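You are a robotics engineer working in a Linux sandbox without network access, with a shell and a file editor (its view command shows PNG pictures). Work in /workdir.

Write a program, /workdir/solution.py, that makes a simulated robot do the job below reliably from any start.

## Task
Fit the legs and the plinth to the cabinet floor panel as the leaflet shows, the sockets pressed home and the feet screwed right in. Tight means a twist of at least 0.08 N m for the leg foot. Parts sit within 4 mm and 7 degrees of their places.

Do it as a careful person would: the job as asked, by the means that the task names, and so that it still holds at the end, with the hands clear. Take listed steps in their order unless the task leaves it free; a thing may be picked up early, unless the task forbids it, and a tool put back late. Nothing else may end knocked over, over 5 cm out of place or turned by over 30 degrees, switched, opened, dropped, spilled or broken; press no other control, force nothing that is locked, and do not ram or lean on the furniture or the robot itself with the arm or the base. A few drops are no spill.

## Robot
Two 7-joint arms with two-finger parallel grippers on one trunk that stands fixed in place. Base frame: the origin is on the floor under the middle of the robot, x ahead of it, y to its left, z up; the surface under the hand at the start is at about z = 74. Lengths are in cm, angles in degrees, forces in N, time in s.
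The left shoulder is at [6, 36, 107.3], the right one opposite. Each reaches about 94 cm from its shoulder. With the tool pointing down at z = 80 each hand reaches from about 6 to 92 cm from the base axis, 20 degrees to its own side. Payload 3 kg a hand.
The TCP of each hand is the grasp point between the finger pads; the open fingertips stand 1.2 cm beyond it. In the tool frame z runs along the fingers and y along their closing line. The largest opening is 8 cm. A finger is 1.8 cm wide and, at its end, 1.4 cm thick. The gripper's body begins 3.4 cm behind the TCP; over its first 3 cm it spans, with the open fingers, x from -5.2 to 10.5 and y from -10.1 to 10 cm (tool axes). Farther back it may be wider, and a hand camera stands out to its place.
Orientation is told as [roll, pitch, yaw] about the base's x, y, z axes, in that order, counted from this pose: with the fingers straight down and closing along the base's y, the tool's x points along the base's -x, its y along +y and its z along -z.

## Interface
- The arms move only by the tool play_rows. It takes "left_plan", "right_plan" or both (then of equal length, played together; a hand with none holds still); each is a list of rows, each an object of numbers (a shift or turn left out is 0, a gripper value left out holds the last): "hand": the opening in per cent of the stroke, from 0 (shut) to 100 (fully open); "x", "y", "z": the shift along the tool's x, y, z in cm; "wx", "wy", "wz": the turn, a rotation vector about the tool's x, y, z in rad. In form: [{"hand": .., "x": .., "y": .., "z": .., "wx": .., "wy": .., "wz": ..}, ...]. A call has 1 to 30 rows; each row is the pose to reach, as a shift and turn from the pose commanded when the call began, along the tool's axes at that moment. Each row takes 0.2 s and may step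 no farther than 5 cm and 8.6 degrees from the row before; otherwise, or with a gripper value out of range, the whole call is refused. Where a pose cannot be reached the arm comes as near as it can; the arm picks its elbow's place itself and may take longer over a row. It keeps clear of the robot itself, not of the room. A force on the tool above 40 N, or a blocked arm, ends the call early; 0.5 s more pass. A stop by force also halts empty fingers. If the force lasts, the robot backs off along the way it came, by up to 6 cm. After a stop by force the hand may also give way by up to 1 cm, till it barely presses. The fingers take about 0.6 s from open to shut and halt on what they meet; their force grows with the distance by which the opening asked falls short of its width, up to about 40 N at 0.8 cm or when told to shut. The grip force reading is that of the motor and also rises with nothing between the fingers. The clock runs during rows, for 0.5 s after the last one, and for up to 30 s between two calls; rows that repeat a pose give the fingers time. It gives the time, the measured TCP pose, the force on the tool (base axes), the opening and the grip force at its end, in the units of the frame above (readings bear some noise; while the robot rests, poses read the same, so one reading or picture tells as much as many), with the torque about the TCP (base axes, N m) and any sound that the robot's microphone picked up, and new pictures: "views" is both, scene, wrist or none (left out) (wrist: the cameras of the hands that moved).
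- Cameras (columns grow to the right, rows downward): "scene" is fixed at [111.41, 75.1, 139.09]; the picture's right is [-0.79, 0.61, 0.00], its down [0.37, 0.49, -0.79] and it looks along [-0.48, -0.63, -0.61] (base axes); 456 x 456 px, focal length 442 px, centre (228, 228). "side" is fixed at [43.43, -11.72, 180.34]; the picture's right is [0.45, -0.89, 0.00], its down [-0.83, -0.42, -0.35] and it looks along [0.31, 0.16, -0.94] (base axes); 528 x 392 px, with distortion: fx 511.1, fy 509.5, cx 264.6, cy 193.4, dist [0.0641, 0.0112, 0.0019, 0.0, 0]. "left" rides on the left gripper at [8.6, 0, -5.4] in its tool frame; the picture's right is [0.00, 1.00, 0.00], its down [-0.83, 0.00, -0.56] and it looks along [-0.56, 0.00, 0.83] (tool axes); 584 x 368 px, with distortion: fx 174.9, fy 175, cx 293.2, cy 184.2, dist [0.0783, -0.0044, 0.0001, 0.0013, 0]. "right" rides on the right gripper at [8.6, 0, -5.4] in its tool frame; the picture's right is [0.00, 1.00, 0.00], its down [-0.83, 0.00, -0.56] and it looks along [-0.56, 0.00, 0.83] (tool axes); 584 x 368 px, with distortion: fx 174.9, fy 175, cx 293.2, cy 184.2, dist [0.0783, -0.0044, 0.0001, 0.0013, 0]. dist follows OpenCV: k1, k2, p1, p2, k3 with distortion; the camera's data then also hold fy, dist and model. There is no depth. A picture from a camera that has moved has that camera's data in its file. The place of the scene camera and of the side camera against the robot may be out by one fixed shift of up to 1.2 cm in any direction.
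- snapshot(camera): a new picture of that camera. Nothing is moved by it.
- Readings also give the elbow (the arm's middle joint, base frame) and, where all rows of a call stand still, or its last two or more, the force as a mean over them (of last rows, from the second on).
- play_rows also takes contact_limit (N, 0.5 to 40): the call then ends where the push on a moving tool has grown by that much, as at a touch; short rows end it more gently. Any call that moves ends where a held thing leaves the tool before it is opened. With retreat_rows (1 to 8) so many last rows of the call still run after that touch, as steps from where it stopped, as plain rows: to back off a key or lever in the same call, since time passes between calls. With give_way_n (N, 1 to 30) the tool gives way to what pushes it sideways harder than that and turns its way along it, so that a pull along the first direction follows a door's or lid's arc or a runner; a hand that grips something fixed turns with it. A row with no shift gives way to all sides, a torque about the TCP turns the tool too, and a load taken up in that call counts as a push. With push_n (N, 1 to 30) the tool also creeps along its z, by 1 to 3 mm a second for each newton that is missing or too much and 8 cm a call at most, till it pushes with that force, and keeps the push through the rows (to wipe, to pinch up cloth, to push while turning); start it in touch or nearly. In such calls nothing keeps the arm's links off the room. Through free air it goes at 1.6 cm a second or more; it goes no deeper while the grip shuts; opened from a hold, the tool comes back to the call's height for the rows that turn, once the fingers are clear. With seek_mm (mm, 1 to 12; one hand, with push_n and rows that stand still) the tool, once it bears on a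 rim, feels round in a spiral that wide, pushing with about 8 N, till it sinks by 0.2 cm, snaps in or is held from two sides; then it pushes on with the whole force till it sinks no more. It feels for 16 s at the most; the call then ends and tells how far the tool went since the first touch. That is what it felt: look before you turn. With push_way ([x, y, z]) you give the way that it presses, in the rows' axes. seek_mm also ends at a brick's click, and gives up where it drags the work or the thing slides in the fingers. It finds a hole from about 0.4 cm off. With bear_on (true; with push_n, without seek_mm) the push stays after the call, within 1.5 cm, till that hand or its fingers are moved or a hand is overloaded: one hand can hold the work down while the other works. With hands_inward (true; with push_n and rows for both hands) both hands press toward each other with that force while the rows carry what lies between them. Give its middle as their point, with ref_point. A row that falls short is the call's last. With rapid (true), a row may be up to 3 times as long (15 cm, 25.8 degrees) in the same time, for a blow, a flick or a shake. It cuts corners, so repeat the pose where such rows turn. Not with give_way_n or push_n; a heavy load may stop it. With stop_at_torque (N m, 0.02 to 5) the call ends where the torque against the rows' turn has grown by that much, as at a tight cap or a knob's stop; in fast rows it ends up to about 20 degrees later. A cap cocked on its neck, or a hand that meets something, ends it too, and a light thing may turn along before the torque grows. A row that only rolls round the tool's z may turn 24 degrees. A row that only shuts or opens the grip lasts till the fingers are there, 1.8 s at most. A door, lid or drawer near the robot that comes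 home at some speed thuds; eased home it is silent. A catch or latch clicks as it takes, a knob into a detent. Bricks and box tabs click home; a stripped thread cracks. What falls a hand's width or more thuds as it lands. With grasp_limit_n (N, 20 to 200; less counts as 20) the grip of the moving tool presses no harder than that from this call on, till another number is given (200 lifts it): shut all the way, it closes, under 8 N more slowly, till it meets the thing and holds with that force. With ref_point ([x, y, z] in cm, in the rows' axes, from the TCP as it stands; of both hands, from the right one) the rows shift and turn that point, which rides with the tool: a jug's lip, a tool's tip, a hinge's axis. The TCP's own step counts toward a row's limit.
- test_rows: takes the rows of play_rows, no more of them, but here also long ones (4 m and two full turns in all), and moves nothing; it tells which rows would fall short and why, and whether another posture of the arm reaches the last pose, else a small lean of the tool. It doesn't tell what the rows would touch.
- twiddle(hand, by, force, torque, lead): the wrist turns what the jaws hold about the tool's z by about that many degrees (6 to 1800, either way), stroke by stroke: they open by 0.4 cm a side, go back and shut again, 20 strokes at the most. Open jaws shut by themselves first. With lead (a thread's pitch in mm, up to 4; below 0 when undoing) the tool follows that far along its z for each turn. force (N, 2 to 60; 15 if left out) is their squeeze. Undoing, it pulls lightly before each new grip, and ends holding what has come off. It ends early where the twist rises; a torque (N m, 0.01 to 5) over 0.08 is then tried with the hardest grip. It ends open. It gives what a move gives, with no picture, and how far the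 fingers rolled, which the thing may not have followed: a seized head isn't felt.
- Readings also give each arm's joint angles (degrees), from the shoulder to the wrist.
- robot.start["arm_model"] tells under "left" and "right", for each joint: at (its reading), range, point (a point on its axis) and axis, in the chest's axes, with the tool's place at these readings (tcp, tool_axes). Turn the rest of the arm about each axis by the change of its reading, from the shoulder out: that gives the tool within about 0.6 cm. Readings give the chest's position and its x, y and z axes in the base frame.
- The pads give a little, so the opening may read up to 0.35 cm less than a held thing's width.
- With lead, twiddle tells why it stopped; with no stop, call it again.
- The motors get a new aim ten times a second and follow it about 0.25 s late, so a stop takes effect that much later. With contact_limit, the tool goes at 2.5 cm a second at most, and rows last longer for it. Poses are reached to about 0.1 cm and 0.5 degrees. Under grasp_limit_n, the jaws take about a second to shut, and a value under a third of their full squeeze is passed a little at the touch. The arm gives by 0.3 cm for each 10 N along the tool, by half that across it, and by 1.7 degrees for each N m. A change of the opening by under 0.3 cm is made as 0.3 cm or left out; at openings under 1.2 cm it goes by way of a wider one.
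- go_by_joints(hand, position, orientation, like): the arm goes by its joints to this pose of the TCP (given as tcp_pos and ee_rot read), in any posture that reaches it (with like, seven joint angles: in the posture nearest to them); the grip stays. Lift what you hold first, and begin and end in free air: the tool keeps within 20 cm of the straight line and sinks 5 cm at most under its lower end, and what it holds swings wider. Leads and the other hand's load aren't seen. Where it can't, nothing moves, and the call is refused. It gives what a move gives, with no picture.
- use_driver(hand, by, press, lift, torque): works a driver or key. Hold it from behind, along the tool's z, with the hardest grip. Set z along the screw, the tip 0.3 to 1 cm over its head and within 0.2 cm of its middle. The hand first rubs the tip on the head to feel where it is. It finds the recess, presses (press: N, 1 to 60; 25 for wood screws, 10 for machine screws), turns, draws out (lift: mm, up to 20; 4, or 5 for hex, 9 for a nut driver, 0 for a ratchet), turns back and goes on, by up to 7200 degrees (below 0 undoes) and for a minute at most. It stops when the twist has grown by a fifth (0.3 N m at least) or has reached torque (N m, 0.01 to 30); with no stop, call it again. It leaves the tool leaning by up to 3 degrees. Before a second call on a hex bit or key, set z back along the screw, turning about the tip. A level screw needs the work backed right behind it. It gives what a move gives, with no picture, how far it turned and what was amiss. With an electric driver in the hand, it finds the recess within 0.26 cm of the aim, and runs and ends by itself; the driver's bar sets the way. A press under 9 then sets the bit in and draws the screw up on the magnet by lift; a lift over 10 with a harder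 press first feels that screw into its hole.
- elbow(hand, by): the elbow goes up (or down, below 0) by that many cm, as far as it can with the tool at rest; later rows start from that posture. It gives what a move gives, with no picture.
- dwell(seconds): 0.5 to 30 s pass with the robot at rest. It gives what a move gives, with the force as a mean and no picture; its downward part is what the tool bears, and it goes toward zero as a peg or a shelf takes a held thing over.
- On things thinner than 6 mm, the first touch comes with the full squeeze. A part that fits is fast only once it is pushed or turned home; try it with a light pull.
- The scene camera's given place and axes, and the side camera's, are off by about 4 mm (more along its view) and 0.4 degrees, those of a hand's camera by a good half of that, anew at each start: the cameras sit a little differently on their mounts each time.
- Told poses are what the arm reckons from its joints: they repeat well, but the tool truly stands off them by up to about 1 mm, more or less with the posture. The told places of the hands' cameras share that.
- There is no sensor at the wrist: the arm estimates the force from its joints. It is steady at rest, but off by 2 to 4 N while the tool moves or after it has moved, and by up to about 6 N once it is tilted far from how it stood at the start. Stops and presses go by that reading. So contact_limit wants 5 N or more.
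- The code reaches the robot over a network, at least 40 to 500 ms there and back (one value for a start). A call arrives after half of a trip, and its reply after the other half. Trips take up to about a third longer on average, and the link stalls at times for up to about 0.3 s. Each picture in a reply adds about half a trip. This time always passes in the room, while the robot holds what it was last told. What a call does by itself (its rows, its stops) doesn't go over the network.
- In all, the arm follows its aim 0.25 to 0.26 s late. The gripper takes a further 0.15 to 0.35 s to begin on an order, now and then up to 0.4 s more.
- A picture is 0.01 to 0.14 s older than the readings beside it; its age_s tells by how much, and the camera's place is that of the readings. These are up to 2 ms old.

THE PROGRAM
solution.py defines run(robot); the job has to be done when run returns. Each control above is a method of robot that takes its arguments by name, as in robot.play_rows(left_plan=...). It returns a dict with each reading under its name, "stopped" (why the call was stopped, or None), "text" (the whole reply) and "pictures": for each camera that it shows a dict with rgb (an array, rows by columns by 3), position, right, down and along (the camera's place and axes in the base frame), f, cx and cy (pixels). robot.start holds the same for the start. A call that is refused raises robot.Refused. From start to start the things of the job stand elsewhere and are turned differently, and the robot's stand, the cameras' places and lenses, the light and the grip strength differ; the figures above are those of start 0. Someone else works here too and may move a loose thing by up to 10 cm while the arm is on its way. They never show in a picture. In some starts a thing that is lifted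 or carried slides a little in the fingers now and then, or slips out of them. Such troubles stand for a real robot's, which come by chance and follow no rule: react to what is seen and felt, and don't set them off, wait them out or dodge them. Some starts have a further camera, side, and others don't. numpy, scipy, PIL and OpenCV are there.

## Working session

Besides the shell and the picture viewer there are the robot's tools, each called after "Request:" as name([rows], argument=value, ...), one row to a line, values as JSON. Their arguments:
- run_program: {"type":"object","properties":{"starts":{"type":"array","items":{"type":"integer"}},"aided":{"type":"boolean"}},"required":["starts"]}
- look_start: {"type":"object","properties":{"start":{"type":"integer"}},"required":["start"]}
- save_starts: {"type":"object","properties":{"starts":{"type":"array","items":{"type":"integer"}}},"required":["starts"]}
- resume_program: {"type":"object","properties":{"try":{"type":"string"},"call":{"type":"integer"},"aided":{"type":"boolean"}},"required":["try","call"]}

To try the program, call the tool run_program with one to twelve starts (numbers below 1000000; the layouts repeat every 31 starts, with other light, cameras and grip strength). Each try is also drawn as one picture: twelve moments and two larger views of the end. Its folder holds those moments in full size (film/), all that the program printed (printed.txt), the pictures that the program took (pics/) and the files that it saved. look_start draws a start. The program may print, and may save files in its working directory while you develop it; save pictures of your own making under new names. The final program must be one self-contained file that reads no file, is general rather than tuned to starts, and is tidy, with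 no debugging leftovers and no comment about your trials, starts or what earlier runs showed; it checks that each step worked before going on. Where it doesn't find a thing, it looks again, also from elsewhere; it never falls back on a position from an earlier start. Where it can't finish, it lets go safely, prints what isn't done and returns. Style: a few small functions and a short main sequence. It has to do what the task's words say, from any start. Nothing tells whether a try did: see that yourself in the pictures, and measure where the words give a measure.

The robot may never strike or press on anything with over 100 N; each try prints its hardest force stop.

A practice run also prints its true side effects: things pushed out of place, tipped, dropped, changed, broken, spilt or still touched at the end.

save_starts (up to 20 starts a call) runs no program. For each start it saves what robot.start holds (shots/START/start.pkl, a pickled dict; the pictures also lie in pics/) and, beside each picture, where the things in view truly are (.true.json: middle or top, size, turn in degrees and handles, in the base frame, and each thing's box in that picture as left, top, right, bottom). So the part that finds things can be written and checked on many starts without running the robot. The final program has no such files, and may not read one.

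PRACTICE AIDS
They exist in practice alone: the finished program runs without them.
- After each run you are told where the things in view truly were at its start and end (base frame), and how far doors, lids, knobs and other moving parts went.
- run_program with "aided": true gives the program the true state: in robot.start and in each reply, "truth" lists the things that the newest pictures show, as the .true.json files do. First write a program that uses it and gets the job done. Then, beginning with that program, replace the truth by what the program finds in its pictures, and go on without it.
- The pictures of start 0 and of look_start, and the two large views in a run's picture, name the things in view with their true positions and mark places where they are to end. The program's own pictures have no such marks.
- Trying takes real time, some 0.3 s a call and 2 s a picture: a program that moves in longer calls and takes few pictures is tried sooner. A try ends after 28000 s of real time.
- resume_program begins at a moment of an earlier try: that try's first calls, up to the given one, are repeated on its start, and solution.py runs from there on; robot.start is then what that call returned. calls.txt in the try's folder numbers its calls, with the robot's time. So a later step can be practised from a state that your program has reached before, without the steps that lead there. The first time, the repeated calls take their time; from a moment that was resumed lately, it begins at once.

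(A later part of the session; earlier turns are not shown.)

```bash
cd /workdir && cat devlog.py && cat L.py lg.sh ed.py h11.py h8.py && ls runs | tail -20
```

```text
# ---- development only: keep every picture with the truth, log the steps
import pickle as _pickle, sys as _sys, traceback as _tb
np.set_printoptions(precision=2,suppress=True,linewidth=200)
_LOG=[]; _F=open('log.txt','w'); _T=open('truth.txt','w'); _S={'truth':[],'t':0,'n':0}
_KIND={'leg socket':'socket','leg tube':'tube','plinth clip':'clip','leg foot':'foot','plinth':'plinth','cabinet floor panel':'panel'}
_MID={'socket':(0,0,.75),'tube':(0,0,5.8),'clip':(.86,0,.7),'foot':(0,0,1.75),'plinth':(-.45,0,7.25),'panel':(0,0,-.9)}
def _log(*a): print(f"{_S['t']:.0f}s #{_S['n']}",*a,file=_F,flush=True)
def _truth(r):
    t=r.get('truth'); t=(t['things'] if isinstance(t,dict) else t)
    if t:
        _S['truth']=t; print(_S['n'],_S['t'],[(_KIND.get(x['name']),x['centre'],x['yaw'],x['tilt']) for x in t],file=_T,flush=True)
def _err(kind,pose):
    c=place(pose,np.array(_MID[kind],float)); T=[t for t in _S['truth'] if _KIND.get(t['name'])==kind]
    if not T: return ''
    t=min(T,key=lambda t:norm(t['centre']-c)); per={'socket':180,'tube':60,'foot':1e-9}.get(kind,360)
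    return f"err{c-t['centre']} yaw{wrap(heading(pose)-t['yaw']-90,per):.1f} lean{lean(pose):.1f}/{t['tilt']}"
class _Spy:
    def __init__(s,r): s._r=r; s.start=r.start; s.Refused=r.Refused
    def __getattr__(s,name):
        def call(**k):
            r=getattr(s._r,name)(**k); _S['n']+=1; _S['t']=r.get('time_s',_S['t']); _truth(r)
            extra={a:b for a,b in r.items() if 'joints allow' not in a and 'stops so' not in a and not a.startswith(('left_','right_','chest','time_s','text','pictures','stopped','truth','taken','every row'))}
            if r['stopped'] or extra or 'push_n' in k or _sys._getframe(2).f_code.co_name=='grip':
                h=k.get('hand') or ('left' if 'left_plan' in k else 'right')
                _log('   ',_sys._getframe(2).f_code.co_name.replace('<genexpr>','go'),{a:b for a,b in k.items() if a not in('left_plan','right_plan','push_way','hand')},r.get(h+'_tcp_pos'),'F',r.get(h+'_ft_force'),'w',r.get(h+'_gripper_width'),(r['stopped'] or '').replace('the force on the tool changed by as much as was asked','dF').replace('stopped in ','').replace('the force on the tool','F')[:42],str(extra)[:420] if extra else '')
            return r
        return call
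def _look(self):
    r=self.robot.snapshot(camera=self.name); p=dict(r['pictures'][self.name]); v=View(p,self.camera)
    p['rgb']=cv2.imencode('.png',p['rgb'])[1]
    tag=_sys._getframe(1).f_code.co_name.strip('<>'); _LOG.append(0); b=_S.get('bench')
    _pickle.dump(dict(tag=tag,hand=self.name,pic=p,pose=self.pose,width=self.width,truth=r.get('truth'),mount=self.camera.mount,white=self.camera.white,time=_S['t'],
        load=self.load and self.load.kind,held=self.held,panel=b.panel,parts=[(q.kind,q.pose,q.leg,q is self.load) for q in b.parts]),open(f'v{len(_LOG):03d}_{tag}.pkl','wb'))
    return v
Arm.look=_look
def _wrap(owner,name,after):
    f=getattr(owner,name) if owner else globals()[name]
    def g(*a,**k):
        try: r=f(*a,**k)
        except Upset as e:
            if not hasattr(e,'told'): e.told=1; _log('UPSET',e,' <- '.join(f.name for f in _tb.extract_tb(e.__traceback__)[::-1] if f.name!='g'))
            raise
        m=after(r,*a)
        if m: _log(name,m)
        return r
    setattr(owner,name,g) if owner else globals().__setitem__(name,g)
def _near(arm): return ' '.join(f"{_KIND.get(t['name'])}{np.array(t['centre'])}y{t['yaw']:.0f}t{t['tilt']}" for t in _S['truth'] if _KIND.get(t['name']) and norm((t['centre']-arm.pose[:3,3])[:2])<3.5)
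_wrap(Bench,'__init__',lambda r,b,*a:_S.update(bench=b))
_wrap(Bench,'find_panel',lambda r,b,*a:_err('panel',b.panel))
_wrap(Bench,'refind_panel',lambda r,b,*a:_err('panel',b.panel))
_wrap(Bench,'follow_panel',lambda r,b,*a:f'v{len(_LOG)} q{r:.2f} '+_err('panel',b.panel))
_wrap(Bench,'search',lambda r,b,*a:f'v{len(_LOG)} missing {b.missing()} '+' '.join(f'{p.kind}{middle(p.kind,p.pose).round(1)}'+(f'L{np.degrees(np.arccos(p.pose[2,2])):.0f}' if p.pose[2,2]<.996 else '') for p in b.parts if p.leg is None))
_wrap(Bench,'sight',lambda r,b,part,*a:f'v{len(_LOG)} moved {r:.2f} '+_err(part.kind,b.where(part)))
_wrap(Bench,'sits',lambda r,b,part,*a:(part.leg is not None or r<.7) and f'v{len(_LOG)} {part.kind} {part.leg} q{r:.2f} '+_err(part.kind,b.where(part)))
_wrap(Bench,'inspect',lambda r,b,arm,part:f'{r} {part.kind} {part.leg} '+_near(arm))
_wrap(None,'next_move',lambda r,b,*a:'none' if r.cost==np.inf else f'{r.part.kind} {b.where(r.part)[:3,3]} -> leg {r.leg} {r.arm.name} tilt {lean(r.grasp):.0f} cost {r.cost:.1f}')
_wrap(None,'turning_move',lambda r,b,*a:f'{r[0].name} pick lean {lean(r[1].pose@r[2]):.0f} grip {r[3]} to {r[4][:3,3]} over {lean(r[4]):.0f} lean {lean(r[4]@r[2]):.0f}')
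_wrap(None,'pull_needed',lambda r,*a:r and f'{r}')
_wrap(None,'check_load',lambda r,b,arm,*a:f'v{len(_LOG)} {arm.load.kind} q{r:.2f} w{arm.width} '+_err(arm.load.kind,arm.pose@arm.held))
_wrap(None,'sink',lambda r,arm,o,*a:f'h{r:.2f} off{(arm.pose-o)[:2,3]}')
_wrap(None,'feel_way',lambda r,*a:f'h{r:.2f}')
_wrap(Bench,'travel',lambda r,b,arm,g,*a:(_S.get('joints') or g is arm.rest) and f"{arm.name} {g[:3,3]} {arm.reply[arm.name+'_joint angles']}")
_wrap(None,'assemble',lambda r,*a:'done')
_wrap(None,'put_back',lambda r,b,arm:_near(arm))
_run=run
def run(robot):
    try: _run(_Spy(robot))
    except Exception as e: _log('CRASH',repr(e),' <- '.join(f'{f.name}:{f.lineno}' for f in _tb.extract_tb(e.__traceback__)[::-1] if f.name!='g')); print('CRASH',repr(e)[:200])
    _F.close()
"""load pictures logged by devlog"""
from dev import *
exec(src('a','b','c','d','e','f'))
def load(run,nums=None):
    fs=sorted(glob.glob(f'/workdir/runs/{run}/v*_*.pkl')); last={}
    out=[]
    for f in fs:
        n=int(f.split('/')[-1][1:4]); d=pickle.load(open(f,'rb')); last[d['hand']]=(d['mount'],d['white'])
        if nums is None or n in nums:
            d=rd(f); d['n']=n; out.append(d)
    cams={}
    for h,(m,w) in last.items(): cams[h]=Camera(); cams[h].mount=m; cams[h].white=w
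    for d in out: d['view']=View(d['pic'],cams[d['hand']])
    return out
def known(d,without_load=True):
    return [(k,p if leg is None else d['panel']@p) for k,p,leg,isload in d['parts'] if not isload]
def fingers(d): return [('finger', d['pose'] @ frame(yaw=yaw) @ frame((0, d['width'] / 2, 0))) for yaw in (0, 180)]
def true_near(d,kind,at):
    T=[tpose(t,frame)[1:]+(t,) for t in things(d['truth']) if KIND.get(t['name'])==kind]
    return min(T,key=lambda x:norm(x[0][:3,3]-at))
#!/bin/bash
# short log: lg.sh run [regex]
grep -E "${2:-drop|UPSET|search|next_move|turning|put_back|check_load|CRASH|inspect}" runs/$1/log.txt | python3 -c "
import sys,re
for l in sys.stdin:
    l=l.rstrip()
    if ' search ' in l: l=re.sub(r' (tube|foot|clip|plinth)\[[^]]*\](L\d+)?','',l) if '$3'=='' else l
    l=re.sub(r' +',' ',l).replace('[ ','[').replace(' ]',']'); l=re.sub(r' <-.*','',l)
    print(l[:170])"
import re
def sub(p,a,b):
    s=open(p).read(); assert s.count(a)==1,(p,s.count(a),a); open(p,'w').write(s.replace(a,b))
def fn(p,name,new):
    """replace a whole function or method"""
    s=open(p).read(); m=re.search(rf'^( *)def {name}\(.*?(?=\n+^\1(?:def |@|class |[A-Za-z#])|\n+^(?:def |class |[A-Z#])|\n*\Z)',s,re.S|re.M); assert m,name
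    if not new: s=s[:m.start()]+s[m.end():].lstrip('\n')
    else: s=s[:m.start()]+new.strip('\n')+s[m.end():]
    open(p,'w').write(s)
g,v,c,b,e,f=[f'/workdir/src/{n}.py' for n in('a_geometry','b_vision','c_arm','d_bench','e_plan','f_steps')]; d='/workdir/devlog.py'
"""rebuild the bench at a logged view"""
from L import *
class Fake:
    def __init__(s,st): s.start=st
def bench_at(run,n,layout,survey=range(1,18)):
    B=Bench(Fake(pickle.load(open(f'shots/{layout}/start.pkl','rb')))); d=load(run,[n])[0]
    ds=load(run,survey); B.panel=ds[-1]['panel']; B.map_ground([x['view'] for x in ds]); B.panel=d['panel']
    for k,p,leg,l in d['parts']:
        q=Part(k,p); q.leg=leg; B.parts.append(q)
    return B,d
if __name__=='__main__':
  ims=[]
  for run,n,lay in (('024_start12',80,12),('024_start10',93,10)):
    B,d=bench_at(run,n,lay); H=B.heights(.3)
    ims.append(cv2.resize(np.clip((H-73)*25,0,255).astype('u1'),None,fx=2,fy=2,interpolation=0))
    print(run,B.panel[:3,3],[(p.leg) for p in B.parts if p.kind=='foot'])
    for leg in range(4):
        if B.fitted('foot',leg): continue
        for arm in B.arms:
            at=seat_rater(B,arm,'foot',leg); G=[(g,at(g)[0]) for g,c in grasps('foot')]
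            print(' leg',leg,arm.name,'seat ok',sum(c<np.inf for g,c in G),end=' ')
            for p in B.parts:
                if p.kind=='foot' and p.leg is None:
                    r=rater(B,arm,'foot',HOVER,p); print('pick ok',sum(r(p.pose@g)<np.inf for g,c in G),'both',sum(r(p.pose@g)+c<np.inf for g,c in G),end=' ')
            print()
  sheet(ims,2,'o.png',1)
"""sits / sight / check_load over the logged pictures"""
from L import *
import collections,types
import os; exec(os.environ.get('V',''),check_load.__globals__)
R=collections.defaultdict(list)
for run in sys.argv[1:]:
    ds=load(run,list(range(1,18))+[int(f.split('/')[-1][1:4]) for f in glob.glob(f'runs/{run}/v*_line_up.pkl')]); v0=[d['view'] for d in ds[:17]]
    for c in {v.camera for v in v0}: c.mount=np.eye(4)
    calibrate(v0,spot_panel(v0[:9])[0])
    for d in ds[17:]:
        v=d['view']; B=Bench.__new__(Bench); B.panel=d['panel']; B.parts=[]; arm=Arm.__new__(Arm); arm.load=None; B.arms=[arm]
        for k,p,leg,l in d['parts']:
            q=Part(k,p); q.leg=leg; B.parts.append(q)
            if l: arm.load=q
        arm.pose,arm.held,arm.width=d['pose'],d['held'],d['width']
        def err(k,P):
            try: T,t=true_near(d,k,P[:3,3])
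            except ValueError: return [9,9,9,9]
            return [*(place(P,np.array(MID[k],float))-t['centre']),wrap(heading(P)-heading(T),{'socket':180,'tube':60,'foot':1e-9}.get(k,360))]
        near=lambda P:min(P,key=lambda q:norm(middle(q.kind,B.where(q))-d['pose'][:3,3]+(0,0,5)))
        if d['tag']=='inspect' and 0:
            P=[q for q in B.parts if q.leg is not None]; top=list(KINDS)[max(list(KINDS).index(q.kind) for q in P)]
            q=near([q for q in P if q.kind==top]); B.follow_panel([v]); s=B.sits(q,[v]); R['sits',q.kind].append([s,0,0,0,0])
            if s<.55: print(run,d['n'],'sits',q.kind,round(s,2),np.array(err(q.kind,B.where(q))))
        if d['tag']=='line_up' and arm.load and (arm.pose@arm.held)[2,3]<75.8+KINDS[arm.load.kind].entry+KINDS[arm.load.kind].hover+2.5:
            try: s=check_load(B,arm,v)
            except Upset: continue
            e=err(arm.load.kind,arm.pose@arm.held)
            if norm(e[:3])>.33 or abs(e[3])>9 or s<.5: print(run,d['n'],'load',arm.load.kind,round(s,2),np.array(e))
            if norm(e[:3])<3: R['load',arm.load.kind].append([s,*e])
for k in sorted(R):
    a=np.array(R[k]); print(k,len(a),'q min/mean',a[:,0].min().round(2),a[:,0].mean().round(2),'rms',np.sqrt((a[:,1:]**2).mean(0)))
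024_start3
025_start0
026_start1
026_start11
026_start15
026_start4
026_start6
026_start8
027_start311
027_start314
027_start316
027_start321
027_start322
027_start325
028_start328
028_start330
028_start331
028_start332
028_start333
028_start334
```

```bash
cd /workdir && tail -70 runs/028_start328/log.txt | cut -c1-260; ls runs/028_start328 | head -5; cat h22.py; cat h23.py; cat h17.py
```

```text
1635s #565     press {'push_n': 8, 'seek_mm': 6} [79.11, 7.29, 92.79] F [1.4, -2.5, 5.1] w 1.58  {'the left tool went since the first touch': [-0.52, 0.28, -0.36]}
1635s #565 feel_way h4.71
1636s #566     go {'contact_limit': 8} [79.19, 7.39, 92.8] F [3.4, -1.1, -2.0] w 1.58 row 3 (left hand): dF; the commanded pose  
1636s #566 sink h4.72 off[-0.46  0.41]
1640s #569 follow_panel v115 q0.68 err[-0.28  0.08  0.  ] yaw1.5 lean0.0/0
1642s #571 check_load v116 plinth q0.67 w1.58 err[ 0.06 -1.3   2.38] yaw-0.9 lean0.1/10
1642s #571 follow_panel v116 q0.82 err[-0.01 -0.13  0.  ] yaw0.1 lean0.0/0
1646s #573     go {'contact_limit': 8} [80.0, 6.18, 93.89] F [-1.1, 0.4, -2.4] w 1.58 row 6 (left hand): dF; the commanded pose  
1648s #574     go {'contact_limit': 8} [79.92, 6.3, 93.51] F [0.9, 1.0, -2.7] w 1.58 row 3 (left hand): dF; the commanded pose  
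1649s #575     go {'contact_limit': 8} [79.97, 6.35, 93.25] F [1.4, 0.5, -2.8] w 1.58 row 2 (left hand): dF; the commanded pose  
1651s #577     go {'contact_limit': 8} [80.04, 6.52, 92.91] F [0.2, 0.0, -4.3] w 1.58 row 3 (left hand): dF; the commanded pose  
1653s #578     go {'contact_limit': 8} [80.1, 6.54, 92.58] F [-0.3, 0.6, -2.4] w 1.58 row 4 (left hand): dF; the commanded pose  
1654s #579     go {'contact_limit': 8} [80.11, 6.59, 92.35] F [0.9, 1.7, -2.0] w 1.58 row 4 (left hand): dF; the commanded pose  
1655s #580     go {'contact_limit': 8} [80.09, 6.54, 92.29] F [0.9, 1.7, -0.9] w 1.58 row 4 (left hand): dF; the commanded pose  
1655s #580 sink h4.16 off[0.19 0.27]
1660s #581     press {'push_n': 8, 'seek_mm': 6} [80.21, 7.02, 91.48] F [1.3, 2.0, 0.2] w 1.58 row 10 (left hand): it sank and bears agai {'the left tool went since the first touch': [0.12, 0.47, -0.81]}
1660s #581 feel_way h3.35
1661s #582     go {'contact_limit': 8} [80.2, 7.0, 91.5] F [1.7, 1.8, -0.7] w 1.58 row 3 (left hand): dF; the commanded pose  
1661s #582 sink h3.37 off[0.3  0.73]
1665s #585 follow_panel v117 q0.83 err[-0.02 -0.22  0.  ] yaw-0.1 lean0.0/0
1668s #587 check_load v118 plinth q0.65 w1.58 err[0.13 0.06 2.43] yaw-0.0 lean0.5/2
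1668s #587 follow_panel v118 q0.84 err[ 0.02 -0.21  0.  ] yaw-0.2 lean0.0/0
1674s #590     go {'contact_limit': 8} [79.99, 6.14, 91.55] F [1.2, 1.0, -1.5] w 1.58 row 6 (left hand): dF; the commanded pose  
1675s #591     go {'contact_limit': 8} [79.99, 6.09, 91.53] F [0.9, 1.8, -2.7] w 1.58 row 4 (left hand): dF; the commanded pose  
1675s #591 sink h3.31 off[ 0.06 -0.04]
1688s #592     press {'push_n': 8, 'seek_mm': 6} [79.96, 6.65, 90.56] F [0.8, 1.6, -2.0] w 1.58 row 10 (left hand): it sank and bears agai {'the left tool went since the first touch': [0.01, 0.59, -0.98]}
1688s #592 feel_way h2.34
1689s #593     go {'contact_limit': 8} [79.96, 6.65, 90.56] F [0.9, 1.7, -2.3] w 1.58 row 3 (left hand): dF; the commanded pose  
1689s #593 sink h2.34 off[0.03 0.52]
1691s #594 UPSET a plinth did not go into its place put_on <- fit_parts <- assemble
1700s #597     go {'contact_limit': 8} [76.99, 41.97, 91.15] F [0.2, -1.0, -2.6] w 1.58 row 12 (left hand): dF; the commanded pose 
1702s #598     go {'contact_limit': 8} [76.9, 42.01, 91.13] F [0.3, -1.2, -0.7] w 1.58 row 3 (left hand): dF; the commanded pose  
1703s #599     grip {} [76.9, 42.02, 91.14] F [0.2, -1.1, 0.1] w 2.98  
1704s #600 put_back plinth[76.8 41.5 83.6]y2t0
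1708s #601 travel left [ 56.  69. 104.] [-25.0, 10.5, -8.8, 110.0, 1.8, 59.5, -35.0]
1717s #606 follow_panel v120 q0.92 err[-0.01 -0.17  0.  ] yaw-0.1 lean0.0/0
1717s #606 refind_panel err[-0.01 -0.17  0.  ] yaw-0.1 lean0.0/0
1738s #616 travel left [ 56.  69. 104.] [-40.8, 10.5, 7.8, 109.9, -1.5, 59.8, -32.3]
1752s #625 sits v128 foot 1 q0.95 err[ 0.03 -0.11  0.  ] yaw0.0 lean0.0/0
1752s #625 sits v128 foot 2 q0.94 err[ 0.06 -0.18  0.  ] yaw0.0 lean0.0/0
1752s #625 sits v128 foot 0 q0.95 err[ 0.06 -0.21  0.  ] yaw0.0 lean0.0/0
1752s #625 sits v128 tube 3 q0.72 err[ 0.03 -0.18  0.  ] yaw1.9 lean0.0/0
1752s #625 sits v128 foot 3 q0.96 err[ 0.03 -0.08  0.  ] yaw0.0 lean0.0/0
1752s #625 sits v128 socket 3 q0.89 err[ 0.03 -0.18 -0.05] yaw-0.1 lean0.0/0
1752s #625 sits v128 socket 2 q0.87 err[ 0.07 -0.17  0.03] yaw-0.4 lean0.0/0
1752s #625 sits v128 tube 0 q0.92 err[ 0.06 -0.21  0.  ] yaw-0.1 lean0.0/0
1752s #625 sits v128 tube 1 q0.84 err[ 0.03 -0.11  0.  ] yaw-0.1 lean0.0/0
1752s #625 sits v128 tube 2 q0.80 err[ 0.06 -0.18  0.  ] yaw-0.1 lean0.0/0
1752s #625 sits v128 clip 1 q0.44 err[0.28 0.48 0.  ] yaw45.9 lean0.0/0
1752s #625 sits v128 socket 0 q0.94 err[ 0.06 -0.11  0.05] yaw-0.1 lean0.0/0
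1752s #625 sits v128 clip 0 q0.46 err[ 0.22 -0.83  0.  ] yaw-49.1 lean0.0/0
1752s #625 sits v128 socket 1 q0.94 err[ 0.03 -0.11 -0.05] yaw-0.1 lean0.0/0
1766s #627 travel right [ 56. -53. 104.] [-12.9, -1.2, -5.8, 124.8, 0.0, 56.8, -18.8]
1784s #640 search v132 missing 0 plinth[76.7 41.5 83.6]
1784s #640 next_move plinth [76.67 42.06 76.34] -> leg 0 left tilt 5 cost 3.8
1792s #642 sight v133 moved 0.06 err[-0.07  0.02 -0.01] yaw-0.1 lean0.7/0
1795s #644 sight v134 moved 0.03 err[-0.07 -0.01 -0.02] yaw-0.1 lean0.6/0
1800s #647     grip {} [76.73, 41.9, 88.37] F [1.3, 1.3, 0.4] w 1.59  
1813s #653 follow_panel v135 q0.85 err[-0.   -0.09  0.  ] yaw-0.1 lean0.0/0
1817s #656 check_load v136 plinth q0.94 w1.59 err[ 0.03 -0.02 -0.26] yaw0.1 lean0.4/0
1817s #656 follow_panel v136 q0.80 err[-0.03 -0.08  0.  ] yaw-0.0 lean0.0/0
1823s #659 sink h-0.08 off[-0.01 -0.04]
1824s #660 sink h-0.14 off[ 0.01 -0.06]
1825s #661     grip {} [79.97, 6.25, 87.66] F [0.3, 0.3, 0.0] w 3.0  
1827s #663 follow_panel v137 q0.86 err[-0.01 -0.07  0.  ] yaw-0.0 lean0.0/0
1827s #663 sits v137 plinth 0 q0.66 err[-0.04  0.11  0.05] yaw1.0 lean0.0/0
1827s #663 inspect True plinth 0 plinth[79.6  6.2 83. ]y-92t0
1827s #663 assemble done
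1829s #664     grip {} [80.01, 6.2, 92.69] F [-0.2, 0.9, -1.1] w 4.4  
1836s #666 travel left [ 56.  69. 104.] [-30.6, 9.7, -2.9, 110.3, 0.5, 59.9, -33.5]
calls.txt
film
film.png
log.txt
pics
"""plinth in hand: landscape"""
from L import *
for run,n in (('028_start328',113),('028_start328',114),('028_start328',116),('028_start328',118),('028_start328',135),('028_start328',136),('021_start14',94),('021_start14',95)):
    d=load(run,[n])[0]; v=d['view']; tp=d['pose']; before=tp@d['held']; oth=known(d)+fingers(d); t=true_near(d,'plinth',before[:3,3])[1]
    jaws=frame(tp[:3,3],heading(tp@frame(yaw=90))-90); R=[]
    m=lambda at,reach:[edges(v,'plinth',at,reach,oth,rows=330)]
    for slid in np.arange(-1,3.2,.5):
        for tilt in range(-18,19,6):
            s=nudged(raised(before,-slid),np.r_[0,0,0,np.radians(tilt)*jaws[:3,1]],jaws[:3,3])
            p,q=fit(m,s,(0.1,0.03,0.5,0.1,3,0.2),jaws,(0.4,0.3,0.2,0.2,.1,.1),fewest=12); R.append((q,middle('plinth',p)-t['centre'],lean(p)))
    R.sort(key=lambda r:-r[0]); print(run,n,'true tilt',t['tilt'],len(m(before,.2)[0][0]),' | '.join(f'{q:.2f} {e} {l:.1f}' for q,e,l in R[:60:12]))
from L import *
ims=[]
for run,n in (('028_start328',113),('028_start328',118),('028_start328',136),('021_start14',95)):
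    d=load(run,[n])[0]; v=d['view']; tp=d['pose']; before=tp@d['held']; oth=known(d)+fingers(d); T,t=true_near(d,'plinth',before[:3,3])
    E=[edges(v,'plinth',T,.1,oth,rows=330)]
    im=(np.clip(v.rgb*.7,0,1)**.6*255).astype('u1'); im=cv2.resize(im,None,fx=2,fy=2,interpolation=cv2.INTER_CUBIC)
    for a in v.project(E[0][0]): cv2.circle(im,tuple((a*2).round().astype(int)),2,(255,0,0),-1)
    ims.append(im[:,430:760])
sheet(ims,4,'o.png',1)
"""overlay of listed loose parts: h17.py run n... (uses the parts listed at the last n)"""
from L import *
run=sys.argv[1]; kind=sys.argv[2]; ns=list(map(int,sys.argv[3:])); ds=load(run,ns); P=[(k,p) for k,p,leg,l in ds[-1]['parts'] if k==kind and leg is None]
ims=[]
for d in ds:
    v=d['view']; c=np.mean([middle(k,p) for k,p in P],0)
    ims.append(overlay(v,[edges(v,k,p,.2,[q for q in P if q[1] is not p],ground=ground_under(k,p)) for k,p in P],c,half=55,z=3))
sheet(ims,4,'o.png',1)
print([(t['centre'],t['yaw'],t['tilt']) for t in things(ds[-1]['truth']) if KIND.get(t['name'])==kind])
```

```bash
cd /workdir && grep -n -A32 "next_move plinth" runs/028_start328/log.txt | head -34 | cut -c1-230; grep -h "check_load.*plinth" runs/02[1-8]*/log.txt | cut -c1-120; python3 h23.py
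```

```text
327:1585s #545 next_move plinth [76.83 48.02 76.35] -> leg 0 left tilt 5 cost 0.3
328-1589s #546 travel right [ 56. -53. 104.] [6.0, -1.3, -24.3, 124.8, -1.0, 56.4, -17.9]
329-1595s #549 sight v111 moved 0.04 err[ 0.02 -0.21  0.  ] yaw-0.4 lean0.2/0
330-1598s #551 sight v112 moved 0.09 err[ 0.02 -0.13 -0.  ] yaw-0.7 lean0.1/0
331-1603s #554     grip {} [76.82, 48.13, 88.35] F [-0.8, 1.1, 0.1] w 1.59  
332-1610s #558 follow_panel v113 q0.66 err[-0.36  0.27  0.  ] yaw2.4 lean0.0/0
333-1612s #560 check_load v114 plinth q0.75 w1.58 err[ 0.1  -1.89  2.16] yaw0.0 lean0.1/16
334-1612s #560 follow_panel v114 q0.73 err[-0.31  0.17  0.  ] yaw2.0 lean0.0/0
335-1616s #562     go {'contact_limit': 8} [79.76, 6.98, 93.22] F [0.8, -0.1, -1.7] w 1.58 row 6 (left hand): dF; the commanded pose  
336-1618s #564     go {'contact_limit': 8} [79.64, 7.06, 93.14] F [0.5, -0.6, -1.8] w 1.58 row 3 (left hand): dF; the commanded pose  
337-1618s #564 sink h5.06 off[-0.01  0.08]
338-1635s #565     press {'push_n': 8, 'seek_mm': 6} [79.11, 7.29, 92.79] F [1.4, -2.5, 5.1] w 1.58  {'the left tool went since the first touch': [-0.52, 0.28, -0.36]}
339-1635s #565 feel_way h4.71
340-1636s #566     go {'contact_limit': 8} [79.19, 7.39, 92.8] F [3.4, -1.1, -2.0] w 1.58 row 3 (left hand): dF; the commanded pose  
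341-1636s #566 sink h4.72 off[-0.46  0.41]
342-1640s #569 follow_panel v115 q0.68 err[-0.28  0.08  0.  ] yaw1.5 lean0.0/0
343-1642s #571 check_load v116 plinth q0.67 w1.58 err[ 0.06 -1.3   2.38] yaw-0.9 lean0.1/10
344-1642s #571 follow_panel v116 q0.82 err[-0.01 -0.13  0.  ] yaw0.1 lean0.0/0
345-1646s #573     go {'contact_limit': 8} [80.0, 6.18, 93.89] F [-1.1, 0.4, -2.4] w 1.58 row 6 (left hand): dF; the commanded pose  
346-1648s #574     go {'contact_limit': 8} [79.92, 6.3, 93.51] F [0.9, 1.0, -2.7] w 1.58 row 3 (left hand): dF; the commanded pose  
347-1649s #575     go {'contact_limit': 8} [79.97, 6.35, 93.25] F [1.4, 0.5, -2.8] w 1.58 row 2 (left hand): dF; the commanded pose  
348-1651s #577     go {'contact_limit': 8} [80.04, 6.52, 92.91] F [0.2, 0.0, -4.3] w 1.58 row 3 (left hand): dF; the commanded pose  
349-1653s #578     go {'contact_limit': 8} [80.1, 6.54, 92.58] F [-0.3, 0.6, -2.4] w 1.58 row 4 (left hand): dF; the commanded pose  
350-1654s #579     go {'contact_limit': 8} [80.11, 6.59, 92.35] F [0.9, 1.7, -2.0] w 1.58 row 4 (left hand): dF; the commanded pose  
351-1655s #580     go {'contact_limit': 8} [80.09, 6.54, 92.29] F [0.9, 1.7, -0.9] w 1.58 row 4 (left hand): dF; the commanded pose  
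352-1655s #580 sink h4.16 off[0.19 0.27]
353-1660s #581     press {'push_n': 8, 'seek_mm': 6} [80.21, 7.02, 91.48] F [1.3, 2.0, 0.2] w 1.58 row 10 (left hand): it sank and bears agai {'the left tool went since the first touch': [0.12, 0.47, -0.81]}
354-1660s #581 feel_way h3.35
355-1661s #582     go {'contact_limit': 8} [80.2, 7.0, 91.5] F [1.7, 1.8, -0.7] w 1.58 row 3 (left hand): dF; the commanded pose  
356-1661s #582 sink h3.37 off[0.3  0.73]
357-1665s #585 follow_panel v117 q0.83 err[-0.02 -0.22  0.  ] yaw-0.1 lean0.0/0
358-1668s #587 check_load v118 plinth q0.65 w1.58 err[0.13 0.06 2.43] yaw-0.0 lean0.5/2
359-1668s #587 follow_panel v118 q0.84 err[ 0.02 -0.21  0.  ] yaw-0.2 lean0.0/0
--
1386s #400 check_load v95 plinth q0.12 w1.61 err[ 0.04 -0.07 -1.02] yaw0.2 lean0.3/0
1347s #402 check_load v96 plinth q0.50 w1.6 err[ 0.01  0.08 -0.12] yaw0.0 lean0.4/0
1650s #455 check_load v114 plinth q0.25 w1.61 err[-0.04 -0.23 -0.07] yaw-0.5 lean0.0/0
1227s #401 check_load v93 plinth q0.94 w1.59 err[ 0.12 -0.16 -0.23] yaw-0.2 lean0.2/0
1228s #427 check_load v97 plinth q1.00 w1.6 err[ 0.13 -0.01 -0.04] yaw-0.7 lean0.2/0
1750s #574 check_load v133 plinth q0.88 w1.61 err[0.09 0.02 0.02] yaw0.1 lean0.2/0
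1248s #438 check_load v98 plinth q0.88 w1.6 err[-0.02 -0.01 -0.04] yaw-0.4 lean0.2/0
1575s #569 check_load v147 plinth q0.94 w1.58 err[-0.01 -0.03 -0.09] yaw0.0 lean0.2/0
1399s #508 check_load v131 plinth q0.93 w1.6 err[ 0.11 -0.05 -0.17] yaw-1.0 lean0.5/0
1387s #470 check_load v100 plinth q0.89 w1.61 err[ 0.03  0.2  -0.06] yaw0.5 lean0.2/0
1138s #415 check_load v95 plinth q0.78 w1.6 err[ 0.09  0.14 -0.07] yaw0.1 lean0.6/0
1565s #595 check_load v156 plinth q1.00 w1.59 err[ 0.01 -0.03 -0.04] yaw-0.3 lean0.3/0
1149s #408 check_load v95 plinth q0.71 w1.61 err[ 0.01  0.08 -0.06] yaw-0.2 lean0.4/0
1612s #560 check_load v114 plinth q0.75 w1.58 err[ 0.1  -1.89  2.16] yaw0.0 lean0.1/16
1642s #571 check_load v116 plinth q0.67 w1.58 err[ 0.06 -1.3   2.38] yaw-0.9 lean0.1/10
1668s #587 check_load v118 plinth q0.65 w1.58 err[0.13 0.06 2.43] yaw-0.0 lean0.5/2
1817s #656 check_load v136 plinth q0.94 w1.59 err[ 0.03 -0.02 -0.26] yaw0.1 lean0.4/0
1462s #484 check_load v115 plinth q0.87 w1.6 err[ 0.03  0.33 -0.14] yaw0.5 lean0.5/0
1207s #438 check_load v97 plinth q0.83 w1.59 err[ 0.05  0.11 -0.25] yaw-0.7 lean0.3/0
1342s #433 check_load v97 plinth q0.94 w1.6 err[ 0.01  0.06 -0.03] yaw-0.4 lean0.4/0
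1098s #410 check_load v95 plinth q0.83 w1.6 err[ 0.12  0.02 -0.21] yaw-0.6 lean0.3/0
1249s #427 check_load v93 plinth q0.95 w1.59 err[ 0.03  0.14 -0.02] yaw0.1 lean0.2/0
```

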